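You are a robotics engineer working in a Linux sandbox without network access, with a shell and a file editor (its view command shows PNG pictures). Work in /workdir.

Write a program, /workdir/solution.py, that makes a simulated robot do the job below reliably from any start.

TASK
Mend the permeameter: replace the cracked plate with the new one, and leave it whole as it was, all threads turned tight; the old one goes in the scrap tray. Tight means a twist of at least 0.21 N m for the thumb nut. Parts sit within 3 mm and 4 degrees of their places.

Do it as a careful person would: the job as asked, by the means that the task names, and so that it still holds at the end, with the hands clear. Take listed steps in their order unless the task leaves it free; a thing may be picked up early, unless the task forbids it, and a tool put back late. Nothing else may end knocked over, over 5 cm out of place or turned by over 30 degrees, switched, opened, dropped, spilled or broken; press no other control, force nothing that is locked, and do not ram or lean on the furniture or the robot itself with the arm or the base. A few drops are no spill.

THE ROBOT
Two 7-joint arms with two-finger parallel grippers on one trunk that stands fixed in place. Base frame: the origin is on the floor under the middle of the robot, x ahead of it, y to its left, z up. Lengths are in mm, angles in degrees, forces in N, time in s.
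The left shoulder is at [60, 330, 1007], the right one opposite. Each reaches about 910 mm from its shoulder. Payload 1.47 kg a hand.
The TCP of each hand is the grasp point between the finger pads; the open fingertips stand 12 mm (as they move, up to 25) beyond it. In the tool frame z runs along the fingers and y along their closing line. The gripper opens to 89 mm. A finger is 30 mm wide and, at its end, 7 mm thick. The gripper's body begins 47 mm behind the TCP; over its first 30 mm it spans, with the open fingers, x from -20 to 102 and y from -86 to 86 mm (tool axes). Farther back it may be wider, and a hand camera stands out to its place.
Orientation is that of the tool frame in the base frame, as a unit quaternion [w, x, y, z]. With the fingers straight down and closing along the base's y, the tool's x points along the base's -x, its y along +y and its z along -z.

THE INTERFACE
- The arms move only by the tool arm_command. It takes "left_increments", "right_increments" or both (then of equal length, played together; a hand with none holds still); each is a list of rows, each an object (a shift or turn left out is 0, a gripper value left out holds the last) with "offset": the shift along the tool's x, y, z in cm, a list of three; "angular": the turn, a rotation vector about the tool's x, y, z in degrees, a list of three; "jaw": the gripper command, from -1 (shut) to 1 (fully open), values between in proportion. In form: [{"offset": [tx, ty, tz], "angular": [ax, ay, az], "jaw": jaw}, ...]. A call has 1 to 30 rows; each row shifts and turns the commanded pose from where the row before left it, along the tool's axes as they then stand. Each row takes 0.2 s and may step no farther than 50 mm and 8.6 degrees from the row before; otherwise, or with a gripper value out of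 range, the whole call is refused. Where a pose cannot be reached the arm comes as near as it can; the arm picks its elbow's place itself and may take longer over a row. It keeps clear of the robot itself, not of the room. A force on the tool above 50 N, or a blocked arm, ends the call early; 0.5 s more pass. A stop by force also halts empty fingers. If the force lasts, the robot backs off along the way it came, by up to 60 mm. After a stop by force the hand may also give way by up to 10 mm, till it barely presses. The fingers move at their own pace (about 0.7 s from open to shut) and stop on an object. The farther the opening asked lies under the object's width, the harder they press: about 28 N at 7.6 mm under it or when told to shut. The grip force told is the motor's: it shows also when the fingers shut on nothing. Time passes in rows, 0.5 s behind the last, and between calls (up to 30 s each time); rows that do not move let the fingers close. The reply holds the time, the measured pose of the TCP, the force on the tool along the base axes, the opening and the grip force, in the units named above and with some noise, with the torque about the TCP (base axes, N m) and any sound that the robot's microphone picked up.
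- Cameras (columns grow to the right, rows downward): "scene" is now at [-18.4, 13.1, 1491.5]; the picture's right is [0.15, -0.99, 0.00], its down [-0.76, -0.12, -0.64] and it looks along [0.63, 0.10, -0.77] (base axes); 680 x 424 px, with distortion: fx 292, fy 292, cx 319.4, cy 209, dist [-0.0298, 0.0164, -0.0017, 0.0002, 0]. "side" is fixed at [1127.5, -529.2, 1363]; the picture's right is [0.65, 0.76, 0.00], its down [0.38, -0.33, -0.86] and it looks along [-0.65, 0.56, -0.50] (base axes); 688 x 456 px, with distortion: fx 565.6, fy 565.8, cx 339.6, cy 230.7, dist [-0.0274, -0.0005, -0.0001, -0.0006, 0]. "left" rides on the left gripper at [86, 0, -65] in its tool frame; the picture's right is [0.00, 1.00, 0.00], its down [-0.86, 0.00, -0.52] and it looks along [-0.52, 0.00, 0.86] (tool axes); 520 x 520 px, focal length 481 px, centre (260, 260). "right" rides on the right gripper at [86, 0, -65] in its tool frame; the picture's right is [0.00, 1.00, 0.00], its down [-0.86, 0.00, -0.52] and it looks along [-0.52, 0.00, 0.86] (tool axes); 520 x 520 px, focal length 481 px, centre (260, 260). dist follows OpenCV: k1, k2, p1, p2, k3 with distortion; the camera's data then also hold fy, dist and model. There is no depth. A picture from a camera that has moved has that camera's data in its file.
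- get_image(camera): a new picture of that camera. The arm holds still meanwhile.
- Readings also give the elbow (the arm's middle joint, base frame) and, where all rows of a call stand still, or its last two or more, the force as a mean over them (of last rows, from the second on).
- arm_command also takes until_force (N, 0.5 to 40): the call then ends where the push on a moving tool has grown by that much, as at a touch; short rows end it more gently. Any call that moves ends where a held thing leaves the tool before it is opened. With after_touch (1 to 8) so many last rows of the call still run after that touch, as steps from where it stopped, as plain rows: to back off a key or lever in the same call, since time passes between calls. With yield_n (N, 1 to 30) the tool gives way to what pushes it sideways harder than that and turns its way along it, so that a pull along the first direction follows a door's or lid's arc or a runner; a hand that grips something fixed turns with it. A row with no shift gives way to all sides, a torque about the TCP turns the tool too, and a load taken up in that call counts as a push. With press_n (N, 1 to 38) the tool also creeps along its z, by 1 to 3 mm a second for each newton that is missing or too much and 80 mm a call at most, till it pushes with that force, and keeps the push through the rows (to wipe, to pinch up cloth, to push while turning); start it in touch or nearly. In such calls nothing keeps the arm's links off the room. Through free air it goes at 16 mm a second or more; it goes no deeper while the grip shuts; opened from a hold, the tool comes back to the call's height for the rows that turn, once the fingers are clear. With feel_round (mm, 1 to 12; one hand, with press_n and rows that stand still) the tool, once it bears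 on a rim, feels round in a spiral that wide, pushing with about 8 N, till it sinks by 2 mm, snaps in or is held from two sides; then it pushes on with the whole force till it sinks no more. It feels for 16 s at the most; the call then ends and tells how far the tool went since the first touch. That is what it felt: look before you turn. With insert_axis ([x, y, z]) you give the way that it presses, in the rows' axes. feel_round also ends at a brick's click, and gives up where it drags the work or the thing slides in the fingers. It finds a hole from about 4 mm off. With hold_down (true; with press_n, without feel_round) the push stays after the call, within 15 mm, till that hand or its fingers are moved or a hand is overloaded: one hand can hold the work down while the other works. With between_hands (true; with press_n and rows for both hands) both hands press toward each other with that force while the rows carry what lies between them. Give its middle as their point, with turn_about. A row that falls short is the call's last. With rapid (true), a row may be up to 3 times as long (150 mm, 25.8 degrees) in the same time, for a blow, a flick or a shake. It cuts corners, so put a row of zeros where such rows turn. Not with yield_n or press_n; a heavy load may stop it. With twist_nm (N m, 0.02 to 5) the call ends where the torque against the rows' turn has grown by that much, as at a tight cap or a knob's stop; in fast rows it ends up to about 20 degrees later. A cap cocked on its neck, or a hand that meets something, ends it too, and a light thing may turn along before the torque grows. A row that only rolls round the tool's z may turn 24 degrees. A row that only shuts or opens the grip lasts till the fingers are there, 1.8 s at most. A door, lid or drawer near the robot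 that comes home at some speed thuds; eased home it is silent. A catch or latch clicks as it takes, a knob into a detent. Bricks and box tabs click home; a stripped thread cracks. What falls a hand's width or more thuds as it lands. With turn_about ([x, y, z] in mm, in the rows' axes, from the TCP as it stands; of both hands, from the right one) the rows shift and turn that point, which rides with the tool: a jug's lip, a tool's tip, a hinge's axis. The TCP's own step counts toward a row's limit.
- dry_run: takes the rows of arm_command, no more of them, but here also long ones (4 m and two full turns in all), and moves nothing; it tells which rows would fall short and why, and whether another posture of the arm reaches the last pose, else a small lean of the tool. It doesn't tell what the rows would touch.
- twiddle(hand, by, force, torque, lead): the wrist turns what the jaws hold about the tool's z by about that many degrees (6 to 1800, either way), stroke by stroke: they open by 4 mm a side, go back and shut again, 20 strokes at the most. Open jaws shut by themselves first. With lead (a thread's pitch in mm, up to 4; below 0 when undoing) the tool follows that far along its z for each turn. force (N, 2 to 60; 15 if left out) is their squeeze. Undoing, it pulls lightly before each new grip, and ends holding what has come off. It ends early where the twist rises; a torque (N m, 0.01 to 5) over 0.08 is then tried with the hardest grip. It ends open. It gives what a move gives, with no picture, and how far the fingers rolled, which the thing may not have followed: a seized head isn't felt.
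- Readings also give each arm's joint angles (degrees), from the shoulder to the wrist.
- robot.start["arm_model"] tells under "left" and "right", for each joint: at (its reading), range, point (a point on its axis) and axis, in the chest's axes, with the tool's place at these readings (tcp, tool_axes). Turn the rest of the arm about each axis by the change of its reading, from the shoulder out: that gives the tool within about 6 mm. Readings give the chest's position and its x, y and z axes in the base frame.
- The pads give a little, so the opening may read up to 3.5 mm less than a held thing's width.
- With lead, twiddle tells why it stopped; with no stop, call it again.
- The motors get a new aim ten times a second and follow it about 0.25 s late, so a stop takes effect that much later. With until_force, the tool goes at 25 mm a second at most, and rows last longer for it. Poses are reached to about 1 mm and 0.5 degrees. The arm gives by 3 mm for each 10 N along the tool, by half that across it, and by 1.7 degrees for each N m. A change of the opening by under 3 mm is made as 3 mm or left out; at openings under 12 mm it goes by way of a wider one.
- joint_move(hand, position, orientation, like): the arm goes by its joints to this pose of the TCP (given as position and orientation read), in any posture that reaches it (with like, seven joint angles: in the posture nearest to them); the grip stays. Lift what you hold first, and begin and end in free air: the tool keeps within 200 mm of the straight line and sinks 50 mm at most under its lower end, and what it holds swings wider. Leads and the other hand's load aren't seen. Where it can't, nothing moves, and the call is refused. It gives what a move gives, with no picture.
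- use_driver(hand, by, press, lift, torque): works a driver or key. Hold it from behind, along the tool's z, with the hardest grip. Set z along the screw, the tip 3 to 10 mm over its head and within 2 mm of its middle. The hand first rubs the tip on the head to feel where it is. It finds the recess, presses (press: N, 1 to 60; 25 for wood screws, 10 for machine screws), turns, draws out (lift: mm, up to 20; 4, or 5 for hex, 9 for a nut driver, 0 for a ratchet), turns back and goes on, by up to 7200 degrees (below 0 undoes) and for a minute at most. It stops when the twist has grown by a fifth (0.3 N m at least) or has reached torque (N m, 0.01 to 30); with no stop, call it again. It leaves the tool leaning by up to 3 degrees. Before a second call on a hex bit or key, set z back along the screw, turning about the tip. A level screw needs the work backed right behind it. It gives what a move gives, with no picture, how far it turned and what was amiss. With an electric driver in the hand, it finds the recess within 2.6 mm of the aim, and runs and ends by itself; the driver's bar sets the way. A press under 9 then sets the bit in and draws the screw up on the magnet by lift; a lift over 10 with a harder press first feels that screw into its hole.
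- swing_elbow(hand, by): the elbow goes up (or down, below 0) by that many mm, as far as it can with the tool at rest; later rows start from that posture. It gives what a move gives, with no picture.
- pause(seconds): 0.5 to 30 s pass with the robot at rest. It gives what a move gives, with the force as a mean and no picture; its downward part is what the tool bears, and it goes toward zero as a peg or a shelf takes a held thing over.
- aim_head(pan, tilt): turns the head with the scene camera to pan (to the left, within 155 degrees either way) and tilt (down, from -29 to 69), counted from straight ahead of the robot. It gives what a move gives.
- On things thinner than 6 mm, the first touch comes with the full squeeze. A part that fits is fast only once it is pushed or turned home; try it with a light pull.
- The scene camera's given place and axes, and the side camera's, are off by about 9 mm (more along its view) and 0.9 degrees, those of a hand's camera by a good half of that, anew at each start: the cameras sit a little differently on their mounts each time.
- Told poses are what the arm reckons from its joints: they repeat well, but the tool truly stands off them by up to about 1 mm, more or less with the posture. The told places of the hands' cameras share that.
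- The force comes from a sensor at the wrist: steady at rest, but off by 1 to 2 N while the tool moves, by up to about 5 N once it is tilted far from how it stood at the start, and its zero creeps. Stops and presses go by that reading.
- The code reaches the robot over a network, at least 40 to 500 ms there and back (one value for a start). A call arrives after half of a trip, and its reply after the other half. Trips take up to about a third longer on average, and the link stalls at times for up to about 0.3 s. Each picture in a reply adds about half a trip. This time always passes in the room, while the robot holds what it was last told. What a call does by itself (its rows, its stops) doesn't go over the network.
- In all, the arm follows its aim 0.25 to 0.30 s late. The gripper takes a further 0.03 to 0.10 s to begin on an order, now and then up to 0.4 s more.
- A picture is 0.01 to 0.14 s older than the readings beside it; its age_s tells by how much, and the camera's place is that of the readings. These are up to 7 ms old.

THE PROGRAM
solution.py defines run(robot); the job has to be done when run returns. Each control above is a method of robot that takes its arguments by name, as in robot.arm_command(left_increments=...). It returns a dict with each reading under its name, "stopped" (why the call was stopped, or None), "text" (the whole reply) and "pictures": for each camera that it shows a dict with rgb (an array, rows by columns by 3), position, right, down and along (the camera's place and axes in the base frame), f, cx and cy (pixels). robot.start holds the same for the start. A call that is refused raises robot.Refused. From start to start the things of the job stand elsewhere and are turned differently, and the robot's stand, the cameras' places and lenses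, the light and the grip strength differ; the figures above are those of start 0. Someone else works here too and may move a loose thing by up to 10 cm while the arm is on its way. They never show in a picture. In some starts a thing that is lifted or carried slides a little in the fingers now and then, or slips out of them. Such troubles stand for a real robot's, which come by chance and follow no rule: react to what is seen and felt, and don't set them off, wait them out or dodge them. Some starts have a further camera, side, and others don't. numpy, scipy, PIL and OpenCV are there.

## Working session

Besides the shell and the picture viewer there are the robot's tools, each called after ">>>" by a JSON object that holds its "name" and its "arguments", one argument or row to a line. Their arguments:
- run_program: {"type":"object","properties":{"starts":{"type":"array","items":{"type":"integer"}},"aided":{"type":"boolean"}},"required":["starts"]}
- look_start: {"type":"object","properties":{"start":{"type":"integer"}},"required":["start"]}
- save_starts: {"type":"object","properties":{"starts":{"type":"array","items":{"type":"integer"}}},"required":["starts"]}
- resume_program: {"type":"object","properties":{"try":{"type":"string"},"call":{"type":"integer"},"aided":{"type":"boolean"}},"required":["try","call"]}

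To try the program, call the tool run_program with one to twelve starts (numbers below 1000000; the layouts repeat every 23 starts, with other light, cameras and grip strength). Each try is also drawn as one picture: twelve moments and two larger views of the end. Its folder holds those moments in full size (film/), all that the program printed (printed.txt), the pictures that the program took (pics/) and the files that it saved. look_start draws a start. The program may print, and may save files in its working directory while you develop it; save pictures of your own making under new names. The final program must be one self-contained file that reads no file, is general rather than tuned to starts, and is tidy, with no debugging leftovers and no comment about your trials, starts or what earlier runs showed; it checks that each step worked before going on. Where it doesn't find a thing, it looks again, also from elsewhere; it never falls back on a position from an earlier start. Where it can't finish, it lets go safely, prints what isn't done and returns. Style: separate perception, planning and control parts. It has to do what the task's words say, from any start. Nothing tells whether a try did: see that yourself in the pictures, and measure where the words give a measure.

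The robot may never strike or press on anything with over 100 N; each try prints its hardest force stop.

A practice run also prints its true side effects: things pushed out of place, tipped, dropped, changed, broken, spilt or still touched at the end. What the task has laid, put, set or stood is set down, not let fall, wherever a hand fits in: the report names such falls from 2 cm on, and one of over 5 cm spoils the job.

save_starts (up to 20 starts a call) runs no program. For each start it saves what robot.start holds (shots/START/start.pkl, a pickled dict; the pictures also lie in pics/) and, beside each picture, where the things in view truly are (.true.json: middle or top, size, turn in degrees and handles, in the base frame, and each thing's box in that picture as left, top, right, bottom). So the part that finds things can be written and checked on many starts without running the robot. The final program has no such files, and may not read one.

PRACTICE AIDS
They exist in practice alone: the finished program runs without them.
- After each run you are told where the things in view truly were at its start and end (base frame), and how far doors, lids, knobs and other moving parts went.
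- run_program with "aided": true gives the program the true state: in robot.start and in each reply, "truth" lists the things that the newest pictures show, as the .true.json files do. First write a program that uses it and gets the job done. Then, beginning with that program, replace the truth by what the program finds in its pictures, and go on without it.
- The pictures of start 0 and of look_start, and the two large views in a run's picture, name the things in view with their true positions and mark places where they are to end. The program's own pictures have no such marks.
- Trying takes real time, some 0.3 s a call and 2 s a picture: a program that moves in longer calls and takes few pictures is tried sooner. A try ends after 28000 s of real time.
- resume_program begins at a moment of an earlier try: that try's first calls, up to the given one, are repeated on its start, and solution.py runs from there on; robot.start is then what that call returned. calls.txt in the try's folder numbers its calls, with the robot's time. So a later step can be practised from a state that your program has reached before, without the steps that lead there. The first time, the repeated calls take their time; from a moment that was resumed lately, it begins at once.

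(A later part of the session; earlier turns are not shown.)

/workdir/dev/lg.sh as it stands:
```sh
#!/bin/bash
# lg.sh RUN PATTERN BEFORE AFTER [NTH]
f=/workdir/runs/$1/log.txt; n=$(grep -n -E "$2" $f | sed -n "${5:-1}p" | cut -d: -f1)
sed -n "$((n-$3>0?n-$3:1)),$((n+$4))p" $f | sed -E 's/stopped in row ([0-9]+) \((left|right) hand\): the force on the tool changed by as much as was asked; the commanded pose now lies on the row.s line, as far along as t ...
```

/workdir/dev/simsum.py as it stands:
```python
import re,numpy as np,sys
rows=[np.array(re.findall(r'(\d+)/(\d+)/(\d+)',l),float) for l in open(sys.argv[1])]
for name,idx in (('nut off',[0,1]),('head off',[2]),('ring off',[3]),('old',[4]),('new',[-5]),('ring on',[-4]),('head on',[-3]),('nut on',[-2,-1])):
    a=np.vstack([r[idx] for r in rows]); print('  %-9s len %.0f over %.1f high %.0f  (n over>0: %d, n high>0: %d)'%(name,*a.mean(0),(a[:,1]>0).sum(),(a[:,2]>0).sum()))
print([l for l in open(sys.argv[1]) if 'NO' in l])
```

```bash
cd /workdir; W=200 dev/lg.sh 031_start4 "in the hand's way" 9 1 1; echo; W=200 dev/lg.sh 031_start4 "in the hand's way" 5 1 2; echo ---; W=330 dev/lg.sh 031_start0 "#####.*out of reach" 8 14 1; echo ---; W=330 dev/lg.sh 031_start5 "#####.*out of reach" 4 6 1
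```

```text
 plan_rescue right tool tilt 41 width 54 release lean 15 swing [40.5 -1.6 0. ] L 15
322 906s l 6rows p[ 700.7 52.3 1031. ] F[-0.1 -0.7 -0.6] Mz -0.02 w 67.3 g 0 J 9,49,37,-116 [follow<move<unwind<hover]
323 910s l joint_move {'position': [330.0, 430.0, 1120.0], 'like': [52.2, -19.2, -14.4, 110.0, -4.7, 88.6, 0.0], 'orientation': [0.0, 0.9843141675104813, 0.17642454375213246, 0.0]} p[ 330.2 429.9 1120
324 914s l 15rows p[ 329.9 429.9 1119.9] F[ 0.4 -0.5 -0.3] Mz -0.04 w 67.7 g 0 J 60,-61,-38,-71 [follow<move<hover<rest]
325 919s r 20rows p[670.8 -9.6 911.3] F[-0.1 -0.1 -0.1] Mz -0.02 w 88.9 g 0 J 154,-61,-112,-65 [follow<move<hover<stand_up]
326 920s r jaw p[670.6 -9.5 911.4] F[-0.2 -0.1 -0.2] Mz -0.03 w 67.0 g 0 J 154,-61,-112,-65 [jaws<stand_up<retrieve<recover]
327 925s r 21rows u5.0 p[671.9 -8.6 829.4] F[ 0.2 -0.3 -0.3] Mz 0.01 w 67.0 g 0 J 156,-67,-118,-68 [feel<approach<stand_up<retrieve]
328 926s r idle p[671.8 -8.5 829.4] F[ 0.2 -0.3 -0.1] Mz 0.02 w 67.0 g 0 J 156,-67,-118,-68 [trim<stand_up<retrieve<recover]
329 928s r 13rows u5.0 p[672. 3.6 814.8] F[-1.4 -1. 0.3] Mz -0.04 w 67.3 g 0 J 158,-69,-119,-68 TOUCH 7 [feel<approach<stand_up<retrieve]
##### 928s something is in the hand's way
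330 930s r 5rows p[672.6 3.4 911.3] F[ 0. -0.5 -0.1] Mz 0.00 w 67.0 g 0 J 156,-62,-113,-64 [follow<move<rise<recover]

367 1004s r 1rows p[671.4 -11.9 832.6] F[-0.1 -0.6 -0.3] Mz -0.01 w 67.0 g 0 J 156,-67,-117,-71 [follow<move<trim<stand_up]
368 1005s r idle p[671.4 -11.9 832.6] F[-0.1 -0.5 -0.2] Mz -0.01 w 67.0 g 0 J 156,-67,-117,-71 [trim<stand_up<retrieve<recover]
369 1006s r 1rows p[672.2 -11.9 832.7] F[ 0. -0.6 -0.1] Mz -0.01 w 67.0 g 0 J 156,-67,-117,-71 [follow<move<trim<stand_up]
370 1007s r idle p[672.2 -11.9 832.7] F[-0.1 -0.4 -0.1] Mz -0.01 w 67.0 g 0 J 156,-67,-117,-71 [trim<stand_up<retrieve<recover]
371 1009s r 13rows u5.0 p[672.5 2.6 815.6] F[-2.2 -0.9 -0.6] Mz -0.06 w 67.3 g 1 J 158,-69,-118,-71 TOUCH 8 [feel<approach<stand_up<retrieve]
##### 1009s something is in the hand's way
372 1011s r 5rows p[672.6 2.5 912.2] F[-0.1 -0.4 -0.3] Mz -0.02 w 67.0 g 0 J 156,-62,-112,-67 [follow<move<rise<recover]
---
343 932s r 1rows p[545.8 7.4 820.7] F[-0.4 0. 0.4] Mz 0.02 w 66.8 g 0 J 173,-51,-120,-65 [follow<move<trim<stand_up]
344 932s r idle p[545.8 7.4 820.6] F[-0.5 -0.2 0.6] Mz 0.03 w 66.8 g 0 J 173,-51,-120,-65 [trim<stand_up<retrieve<recover]
345 933s r 1rows p[544.5 8.6 819.6] F[-0.2 0.1 0.5] Mz 0.02 w 66.8 g 0 J 173,-51,-120,-65 [follow<move<trim<stand_up]
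346 934s r idle p[544.7 8.5 819.8] F[-0.2 0.1 0.5] Mz 0.02 w 66.8 g 0 J 173,-51,-120,-65 [trim<stand_up<retrieve<recover]
347 937s r 13rows u5.0 p[548.8 3.1 770.4] F[-0.5 0.1 0.4] Mz 0.03 w 66.8 g 0 J 173,-57,-122,-63 [feel<approach<stand_up<retrieve]
348 938s r jaw p[548.9 3.3 771.7] F[-0.2 -0.1 0.8] Mz 0.02 w 54.0 g 28 J 173,-57,-122,-63 [jaws<shut_on<stand_up<retrieve]
349 940s r 5rows p[548.4 3.5 791.2] F[-0.3 -0.3 -0.2] Mz 0.02 w 54.0 g 28 J 172,-55,-120,-64 [follow<move<stand_up<retrieve]
350 946s r 26rows p[459.8 141.3 804.2] F[-0.1 -0.4 -0.2] Mz 0.02 w 54.0 g 28 J 175,-86,-89,4 JOINTS [175.2, -85.7, -88.9, 94.9, -92.4, 84.9, 3.5] as the arm can: row 17 (row 17: joint 1 at its end (1 is at the shoulder); short by 9.0 mm and 2.0 degrees) right joints allow a turn about the tool's z of: [170.0, -170.0] chest posit
##### 946s a pose was out of reach
351 947s r 12rows p[460.7 140.1 861.3] F[-0.4 -0.2 0. ] Mz 0.01 w 54.0 g 28 J 175,-72,-92,2 JOINTS [175.3, -72.4, -92.3, 93.4, -79.2, 80.7, 1.6] as the arm can: row 4 (row 4: joint 1 at its end (1 is at the shoulder); short by 19.0 mm and 0.0 degrees) right joints allow a turn about the tool's z of: [170.0, -170.0] chest positio
 find_in_hand #353: cracked plate at [463.4 141.8 839.8] yaw -94.4 tilt 11.0 sup 0.89/149 pur 1.00 ERR [ 0.4 -1.2] z 6.8 ttilt 11 held [-0.5 -0. 21.6] change [ 1.7 -0. -4.4]
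354 951s r 25rows p[458.4 142.7 801.4] F[ 0. -0.5 0.1] Mz 0.02 w 54.0 g 28 J 176,-85,-90,4 JOINTS [175.5, -85.3, -89.6, 94.8, -92.0, 84.2, 4.3] r as the arm can: row 4 (row 4: joint 1 at its end (1 is at the shoulder); short by 7.0 mm and 1.0 degrees) right joints allow a turn about the tool's z of: [170.0, -180.0] chest positio
##### 951s a pose was out of reach
355 952s r 12rows p[459.5 141.5 858. ] F[ 0. -0.6 0.2] Mz 0.03 w 54.0 g 28 J 175,-73,-92,3 JOINTS [175.4, -73.1, -92.2, 93.6, -79.9, 80.7, 2.6] as the arm can: row 4 (row 4: joint 1 at its end (1 is at the shoulder); short by 19.0 mm and 0.0 degrees) right joints allow a turn about the tool's z of: [170.0, -170.0] chest position
 find_in_hand #357: cracked plate at [462.2 143. 837.6] yaw -95.0 tilt 10.8 sup 0.88/149 pur 1.00 ERR [ 0.2 -1. ] z 6.6 ttilt 11 held [-0.5 -0. 21.6] change [ 0. -0. -0.]
358 956s r 20rows p[441.7 150.1 801.5] F[ 0.4 -0.4 0.2] Mz 0.03 w 54.0 g 28 J 175,-87,-88,10 JOINTS [175.3, -87.1, -88.3, 97.4, -94.1, 84.5, 10.2] as the arm can: row 6 (row 6: joint 1 at its end (1 is at the shoulder); short by 10.0 mm and 1.0 degrees) right joints allow a turn about the tool's z of: [160.0, -180.0] chest posit
##### 956s a pose was out of reach
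359 958s r 12rows p[443.9 148.6 868.2] F[-0.2 -0.5 0. ] Mz 0.02 w 54.0 g 28 J 175,-71,-92,8 JOINTS [175.3, -70.8, -92.4, 95.5, -78.0, 78.8, 7.9] r as the arm can: row 4 (row 4: joint 1 at its end (1 is at the shoulder); short by 9.0 mm and 0.0 degrees) right joints allow a turn about the tool's z of: [160.0, -180.0] chest positi
---
##### 994s dropped on purpose
323 996s l 6rows p[782.8 129. 902.5] F[0.2 0. 1.3] Mz 0.00 w 66.8 g 0 J 176,-78,-92,80 JOINTS [175.9, -77.7, -92.1, 36.2, -84.2, 88.2, 80.0] ce: 0.0 right_joint angles: [119.6, 41.3, -155.6, 122.7, 15.9, 95.6, -7.5] right_elbow: [1.1, -182.1, 1258.9] left joints allow a turn about the tool's z of: [250.0, -90.0] chest position: 
##### 996s a pose was out of reach
324 1000s l 7rows p[ 782.7 129.3 1031.5] F[0.5 0.2 1. ] Mz -0.02 w 66.8 g 0 J 176,-68,-90,80 [follow<move<unwind<recover]
325 1004s l joint_move {'position': [330.0, 430.0, 1120.0], 'like': [68.5, -42.3, -35.9, 117.5, -23.5, 98.0, 0.0], 'orientation': [0.0, 0.9843141675104813, 0.17642454375213246, 0.0]} p[ 330.5 430.5 1120.3] F[0.4 0.3 0.9] Mz 0.00 w 66.8 g 0 J 39,-48,-33,31 JOINTS [38.9, -48.2, -33.3, 121.5, -24.6, 100.4, 30.7] ent: [0.03, 0.0, 0.
326 1008s l 17rows p[720.1 184.7 910.7] F[ 0.1 -0.1 1.1] Mz -0.02 w 66.8 g 0 J 31,52,-37,48 [follow<move<hover<over_seat]
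327 1009s l jaw p[720.2 185.2 910.9] F[0.2 0. 0.7] Mz -0.01 w 66.8 g 0 J 31,52,-37,48 [jaws<over_seat<inspect<recover]
```

```bash
cd /workdir; W=200 dev/lg.sh 031_start9 "find_fallen #266" 0 14 1; grep -n "find #" runs/031_start9/log.txt | sed -n '12,75p' | grep -v NONE | cut -c1-170; cat /tmp/sp1.txt /tmp/sp2.txt > /tmp/sp.txt; python dev/simsum.py /tmp/sp.txt; head -3 /tmp/sp.txt
```

```text
 find_fallen #266 (6 pictures, 6 s): thumb nut at [758.9 348.2 747.1] tilt 0 ERR [-0.1 0.2 -0.9] ttilt 0
 find #251: thumb nut NONE 
 find #254: thumb nut NONE 
 find #257: thumb nut at [727.2 482.3 739.1] yaw 1.9 tilt 0.0 sup 0.70/23 pur 1.00 ERR [-31.8 134.3] z -0.9 
##### 807s take off the head
267 815s l 7rows p[ 755.4 386.8 1031.5] F[ 0. -0.3 0.8] Mz -0.02 w 43.6 g 0 J 17,56,-58,116 [follow<move<unwind<hover]
268 818s l joint_move {'position': [330.0, 430.0, 1120.0], 'like': [54.9, -30.5, -40.3, 127.0, -19.7, 78.0, 0.0], 'orientation': [0.0, 0.9843141675104813, 0.17642454375213246, 0.0]} p[ 329.5 430. 1119
269 822s l 15rows p[605.8 155.5 910.1] F[-0.3 0.3 0.2] Mz -0.02 w 43.6 g 0 J 40,25,-27,66 [follow<move<hover<over_seat]
270 822s l jaw p[605.3 155.4 909.9] F[-0.2 -0.1 0.3] Mz -0.01 w 43.6 g 0 J 40,25,-27,66 [jaws<over_seat<inspect<take_out]
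 find_cell #272: cell at [607. 156.3 739.1] yaw 56.7 tilt 0.0 sup 0.96/232 pur 0.98 ERR [0.2 0.5] z -0.9 yaw -0.3 
 find_on_cell #272: cell head at [606.5 155.9 810.1] yaw 56.8 tilt 0.0 sup 1.00/253 pur 0.98 ERR [-0.5 -0.1] z -0.9 yaw -0.2 
273 827s l 16rows u5.0 p[604.9 155. 847.8] F[-0.2 0. 0.5] Mz -0.01 w 43.6 g 0 J 39,29,-25,65 [feel<approach<grasp<take_out]
274 828s l jaw p[605.6 155.3 847.9] F[ 1.4 -1.6 1. ] Mz 0.00 w 31.9 g 28 J 39,29,-25,64 [jaws<shut_on<grasp<take_out]
49:      find #25: scrap at [670.5 -65.2 739.1] yaw 92.4 tilt 0.0 sup 0.95/39 pur 1.00  ERR [ 0.5 -2.2] z -0.9 yaw -0.6 
344:      find #257: thumb nut at [727.2 482.3 739.1] yaw 1.9 tilt 0.0 sup 0.70/23 pur 1.00  ERR [-31.8 134.3] z -0.9 
447:      find #334: cell head at [565.3 272.8 739.1] yaw 44.9 tilt 0.0 sup 0.99/174 pur 0.96  ERR [ 0.3 -0.2] z -0.9 yaw -0.1 
500:      find #396: scrap at [683.  -62.8 739.2] yaw 92.6 tilt 0.0 sup 0.87/93 pur 0.92  ERR [13.   0.2] z -0.8 yaw -0.4 
603:      find #465: cracked plate at [694.6  65.5 739.1] yaw -0.1 tilt 0.0 sup 0.94/32 pur 1.00  ERR [0.6 0.5] z -0.9 
609:      find #491: scrap at [683.2 -62.9 739.2] yaw 92.7 tilt 0.0 sup 0.88/92 pur 0.91  ERR [13.2  0.1] z -0.8 yaw -0.3 
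614:      find #495: cracked plate at [693.9  66.4 739. ] yaw -0.1 tilt 0.0 sup 0.97/64 pur 1.00  ERR [-0.1  1.4] z -1.0 
619:      find #499: cracked plate at [694.4  65.9 739.2] yaw -0.1 tilt 0.0 sup 0.94/80 pur 1.00  ERR [0.4 0.9] z -0.8 
639:      find #517: scrap at [683.3 -62.7 739.2] yaw 92.7 tilt 0.0 sup 0.87/93 pur 0.90  ERR [13.3  0.3] z -0.8 yaw -0.3 
643:      find #520: cracked plate at [683.2 -62.7 743.1] yaw 147.4 tilt 0.0 sup 0.97/32 pur 1.00  ERR [ 0.2 -0.7] z -0.9 
  nut off   len 265 over 0.0 high 7  (n over>0: 0, n high>0: 46)
  head off  len 274 over 9.3 high 7  (n over>0: 2, n high>0: 23)
  ring off  len 193 over 0.0 high 4  (n over>0: 0, n high>0: 23)
  old       len 283 over 14.1 high 7  (n over>0: 5, n high>0: 23)
  new       len 271 over 0.0 high 7  (n over>0: 0, n high>0: 23)
  ring on   len 190 over 0.0 high 4  (n over>0: 0, n high>0: 23)
  head on   len 274 over 1.8 high 7  (n over>0: 1, n high>0: 23)
  nut on    len 265 over 0.0 high 6  (n over>0: 0, n high>0: 46)
[]
0 104s thum 251/0/7 thum 165/0/9 head 175/0/6 soil 171/0/4 crac 230/92/4 crac 409/50/6 new  255/0/13 soil 171/0/4 head 175/0/6 thum 322/0/5 thum 165/0/9
1 187s thum 202/0/5 thum 188/0/7 head 442/128/8 soil 387/0/3 crac 346/0/4 new  274/0/4 soil 370/0/3 head 442/0/8 thum 202/0/5 thum 188/0/7
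2 100s thum 236/0/5 thum 227/0/7 head 362/0/16 soil 243/0/3 crac 282/0/4 crac 250/0/0 new  199/0/8 soil 243/0/3 head 362/0/16 thum 154/0/5 thum 227/0/7
```

```bash
cd /workdir; ls; cat build.sh; wc -l src/*; diff -rq src src_v8
```

```text
build.sh
dev
pics
runs
shots
solution.py
src
src_v0
src_v1
src_v2
src_v3
src_v4
src_v5
src_v6
src_v7
src_v8
src_v8pre
start0
view
#!/bin/bash
# build.sh [final]
cd /workdir
out=""
for f in src/p[1-9]_*.py; do [ -n "$out" ] && printf '\n\n'; cat $f | sed -e '/./,$!d'; out=1; done > /tmp/sol.py
if [ "$1" != final ]; then cat dev/wrap.py >> /tmp/sol.py; [ -n "$1" ] && cat "$1" >> /tmp/sol.py; fi
python -m py_compile /tmp/sol.py && cp /tmp/sol.py solution.py && wc -l solution.py
   96 src/p1_geom.py
  166 src/p2_model.py
  425 src/p3_see.py
  412 src/p4_plan.py
  248 src/p5_control.py
  488 src/p6_job.py
   88 src/x_arm.py
 1923 total
```

```bash
cd /workdir; cat src/p1_geom.py src/p2_model.py
```

```text
import itertools
from contextlib import suppress
from dataclasses import dataclass
from functools import cached_property, partial

import cv2
import numpy as np
from scipy import ndimage
from scipy.spatial.transform import Rotation

# ======================================================================
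# GEOMETRY (mm, degrees; a pose is a 4 x 4 matrix in the base frame)
# ======================================================================

UP = np.array([0.0, 0.0, 1.0])
FINGERS_DOWN = np.diag([-1.0, 1.0, -1.0])


def rot(vector):
    return Rotation.from_rotvec(vector, degrees=True).as_matrix()


def rotvec(matrix):
    return Rotation.from_matrix(matrix).as_rotvec(degrees=True)


def pose(position=(0.0, 0.0, 0.0), matrix=np.eye(3)):
    out = np.eye(4)
    out[:3, :3], out[:3, 3] = matrix, position
    return out


def upright(position, yaw=0.0):
    return pose(position, rot(yaw * UP))


def inverse(p):
    return pose(-p[:3, :3].T @ p[:3, 3], p[:3, :3].T)


def apply(p, points):
    return np.asarray(points) @ p[:3, :3].T + p[:3, 3]


def shifted(p, shift):
    return pose(p[:3, 3] + shift, p[:3, :3])


def at_height(p, z):
    return shifted(p, (z - p[2, 3]) * UP)


def turned_about(p, point, vector):
    return pose(point, rot(vector)) @ pose(-np.asarray(point)) @ p


def direction(angle):
    return np.array([np.cos(np.radians(angle)), np.sin(np.radians(angle)), 0.0])


def bearing(vector):
    return float(np.degrees(np.arctan2(vector[1], vector[0])))


def wrap(angle, period=360.0):
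    return (angle + period / 2) % period - period / 2


def span(a, b):
    """Level distance between two points."""
    return float(np.hypot(a[0] - b[0], a[1] - b[1]))


def yaw_of(p):
    return bearing(p[:3, 0])


def tilt_of(p):
    return float(np.degrees(np.arccos(np.clip(abs(p[2, 2]), 0.0, 1.0))))


def tool_pose(position, yaw, swing=(0.0, 0.0, 0.0)):
    """Fingers down, turned by yaw, then swung about a level rotation vector."""
    return pose(position, rot(swing) @ rot(yaw * UP) @ FINGERS_DOWN)


def yaw_and_swing(tool):
    axis = np.cross(-UP, tool[:3, 2])
    swing = axis / max(np.linalg.norm(axis), 1e-9) * tilt_of(tool)
    return bearing(-(rot(-swing) @ tool[:3, 0])), swing


def lean_toward(heading, angle):
    """The swing that points the fingers toward a compass heading."""
    return np.cross(-UP, direction(heading)) * angle

# ======================================================================
# MODELS of the robot and of the parts (a part's origin is the middle of its underside)
# ======================================================================

SHOULDER = {"left": np.array([60.0, 330.0, 1007.0]), "right": np.array([60.0, -330.0, 1007.0])}
ARM_LENGTH, WRIST_BACK, WRIST_ASIDE = 648.9, 247.0, 76.0
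CAMERA = pose([86.0, 0.0, -65.0], np.array([[0.0, -0.8554, -0.518], [1.0, 0.0, 0.0], [0.0, -0.518, 0.8554]]))
WIDE_OPEN, PLAY = 89.0, 13.0    # the widest opening, and by how much the open fingers clear a part


def fingertip(opening):
    """How far the fingertips stand beyond the TCP; the fingers swing on links."""
    return np.sqrt(55.0 ** 2 - (35.465 - (WIDE_OPEN - opening) / 2) ** 2) - 29.34


def hand_points(opening):
    """Points on the outside of the fingers, the body, the camera and the wrist, in the tool's axes."""
    fingers = [(x, sign * (opening / 2 + y), fingertip(opening) - z) for x in range(-15, 16, 6) for sign in (1, -1)
               for y, z in ((0, 0), (7, 0), (12, 25), (18, 32), (25, 40), (33, 47), (42, 55))]
    across = (-36, -12, 12, 36)
    return np.array([*fingers, *itertools.product((-20, 0, 20), across, [-47]), *itertools.product(range(-60, 41, 25), across, [-90]),
                     *itertools.product((70, 92, 115), (-16, 0, 16), [-60]), *itertools.product((-50, 0, 50), (-50, 0, 50), [-160]),
                     *itertools.product((-120, -60, 0, 50), (-55, 0, 55), [-230])])


def circle(radius, x=0.0, y=0.0, count=32):
    angle = np.arange(count) * 2 * np.pi / count
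    return np.column_stack([x + radius * np.cos(angle), y + radius * np.sin(angle)])


def rectangle(length, width, x=0.0, y=0.0):
    return np.array([[1, 1], [-1, 1], [-1, -1], [1, -1]]) * [length / 2, width / 2] + [x, y]


def along_outline(outline, spacing):
    """Points along a closed outline with their unit tangents."""
    sides = np.roll(outline, -1, 0) - outline
    lengths = np.linalg.norm(sides, axis=1)
    counts = np.maximum(1, np.round(lengths / spacing)).astype(int)
    index = np.repeat(np.arange(len(outline)), counts)
    share = np.concatenate([(np.arange(n) + 0.5) / n for n in counts])
    return outline[index] + share[:, None] * sides[index], (sides / lengths[:, None])[index]


def face_points(outline, level, scales):
    """Points spread over a level face, on shrunk copies of its outline."""
    flat = np.vstack([along_outline(outline, 6.0)[0] * scale for scale in scales])
    return np.column_stack([flat, np.full(len(flat), level)])


@dataclass
class Prism:
    """An upright solid.

    `edges` names those that show well: t(op) or only its f(ar) side, s(ides), b(ottom); c if it has the part's colour.
    """
    outline: np.ndarray
    low: float
    high: float
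    edges: str = "ts"

    def moved(self, shift, edges):
        return Prism(self.outline + shift[:2], self.low + shift[2], self.high + shift[2], edges)

    @cached_property
    def faces(self):
        """Outward normals and offsets of the planes that bound it; the underside comes last."""
        hull = self.outline[cv2.convexHull(np.float32(self.outline), returnPoints=False)[:, 0]]
        sides = np.roll(hull, -1, 0) - hull
        normals = np.column_stack([sides[:, 1], -sides[:, 0], np.zeros(len(hull))]) / np.linalg.norm(sides, axis=1)[:, None]
        return np.vstack([normals, UP, -UP]), np.r_[np.sum(normals[:, :2] * hull, 1), self.high, -self.low]


@dataclass(eq=False)
class Shape:
    """`face` is the flat outline of one colour, at `level`, by which the part is first picked out."""
    prisms: list
    colour: str
    face: np.ndarray
    level: float
    period: float = 0.0         # its look repeats after this turn; 0 if it is round


def corners_of(prisms):
    return np.vstack([np.column_stack([prism.outline, np.full(len(prism.outline), level)]) for prism in prisms for level in (prism.low, prism.high)])


def mark(outline, level):
    """A line on a face, such as the rim of a hole."""
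    return Prism(outline, level, level, "t")


USUAL_BENCH_HEIGHT = 740.0      # only to begin the search; the true height is then seen and felt
BASE_TOP, GASKET_TOP, PIN_TOP, POST_X, POST_TOP = 17.5, 22.0, 45.0, 50.0, 110.0
HEAD_DISC_RADIUS, HEAD_DISC_TOP, TRAY_FLOOR = 29.0, 10.3, 4.0
PITCH, THREAD_TRAVEL = 1.25, 7.3
NUT_OUTLINE = circle(15.45 + 0.65 * np.cos(np.arange(56) * np.pi / 4), count=56)
HEAD_DISC = circle(HEAD_DISC_RADIUS)
HEAD_OUTLINE = np.vstack([[[66, -16], [66, 16]], HEAD_DISC[3:14], [[-66, 16], [-66, -16]], HEAD_DISC[19:30]])

BASE = Shape([Prism(rectangle(132.3, 88), 0, BASE_TOP, "t"), Prism(circle(27), BASE_TOP, GASKET_TOP, "tc")]
             + [Prism(circle(4, x, count=16), BASE_TOP, POST_TOP - 1, "s") for x in (-POST_X, POST_X)]
             + [mark(circle(3.1, x, count=16), POST_TOP) for x in (-POST_X, POST_X)]
             + [Prism(circle(3, x, y, 8), BASE_TOP, PIN_TOP, "") for x in (-22, 22) for y in (-22, 22)]
             + [Prism(rectangle(176, 8), 4, 13, "")],
             "black", circle(27), GASKET_TOP, 180)
NEW_PLATE = Shape([Prism(circle(27.1), 1, 8.1, "tsb"), Prism(circle(27.1), 8.1, 8.1, "c")], "white", circle(27), 9)
OLD_PLATE = Shape([Prism(circle(27.1), 1, 8.1, "tsbc")], "brown", circle(27), 9)
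RING = Shape([Prism(circle(27), 0, 40.3, "tsbc"), mark(circle(25.4), 40.3)], "brown", circle(27), 40)
HEAD = Shape([Prism(HEAD_DISC, 0, HEAD_DISC_TOP, "tsc"), Prism(rectangle(132.2, 32), 10.4, 22, "tsbc"), Prism(circle(2.55, count=12), 22, 42, "t")]
             + [mark(circle(4.9, x, count=16), 22) for x in (-POST_X, POST_X)], "blue", HEAD_OUTLINE, 22, 180)
HEAD_WITH_GASKET = Shape([Prism(circle(27), 0, 2, "b"), Prism(HEAD_DISC, 2, HEAD_DISC_TOP, "tsb"), *HEAD.prisms[1:]],
                         "blue", HEAD.face, HEAD.level, HEAD.period)
NUT = Shape([Prism(NUT_OUTLINE, 0, 16.2, "tsc"), mark(circle(4.3, count=14), 16.2)], "black", circle(15.5), 16.2, 360 / 7)
NUT_WITH_HUB = Shape([Prism(NUT_OUTLINE, 5.4, 16.2, "tsbc"), Prism(circle(8, count=16), 0, 5.4, "tsbc"), NUT.prisms[1],
                      Prism(circle(4.3, count=14), 0, 0, "b")], "black", NUT.face, NUT.level, NUT.period)
TRAY_OUTLINE = np.vstack([circle(7, x, y, 12)[[3 * k, 3 * k + 1, 3 * k + 2, (3 * k + 3) % 12]] for k, (x, y) in enumerate(rectangle(135.7, 100.3))])
TRAY = Shape([Prism(TRAY_OUTLINE, 0, 27.3, "tc")], "red", rectangle(150, 115), 28, 180)

TRAY_WALLS = ([Prism(rectangle(150, 4, 0, y), 0, 28) for y in (-55.5, 55.5)]
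              + [Prism(rectangle(4, 115, x, 0), 0, 28) for x in (-73, 73)])
CELL_BULK = [Prism(rectangle(176, 88), 0, BASE_TOP), Prism(rectangle(134, 58), 0, POST_TOP + 3)]


@dataclass(eq=False)
class Part:
    name: str
    shape: Shape
    width: float = 0.0          # between the pads
    tips: float = 0.0           # how far over its underside the fingertips grip
    waist: float = 0.0          # how far over its underside the middle of what they grip is
    seat: tuple = (0, 0, 0)     # its place in the cell
    entry: float = 0.0          # its height in the cell when it meets the pins or posts that guide it
    place: np.ndarray = None    # where it was last seen

    @property
    def opening(self):
        return self.width + PLAY

    @property
    def thin(self):
        return self.shape.level < 10

    @property
    def reversible(self):
        """Whether it looks the same upside down."""
        return self.shape not in (NUT, HEAD)

    @property
    def all_round(self):
        """Its shape as seen from any side; upright, the nut and the head hide what they stand on."""
        return {NUT: NUT_WITH_HUB, HEAD: HEAD_WITH_GASKET}.get(self.shape, self.shape)

    def overturned(self, place):
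        return place @ turned_about(np.eye(4), self.waist * UP, [180, 0, 0])


def cell_shape(stack, untouched=False):
    """The base with these parts on it. Once a part has been moved, its edges no longer tell where the base is."""
    top = next((part for part in reversed(stack) if part.shape is not NUT), Part("base", BASE))
    prisms = [prism.moved(np.zeros(3), prism.edges.replace("c", "") if stack else prism.edges) for prism in BASE.prisms]
    for part in stack:
        for prism in part.shape.prisms:
            edges = "" if part is not top else prism.edges if untouched else "c" * ("c" in prism.edges)
            prisms.append(prism.moved(part.seat, edges))
    return Shape(prisms, top.shape.colour, top.shape.face, top.seat[2] + top.shape.level, 180)
```

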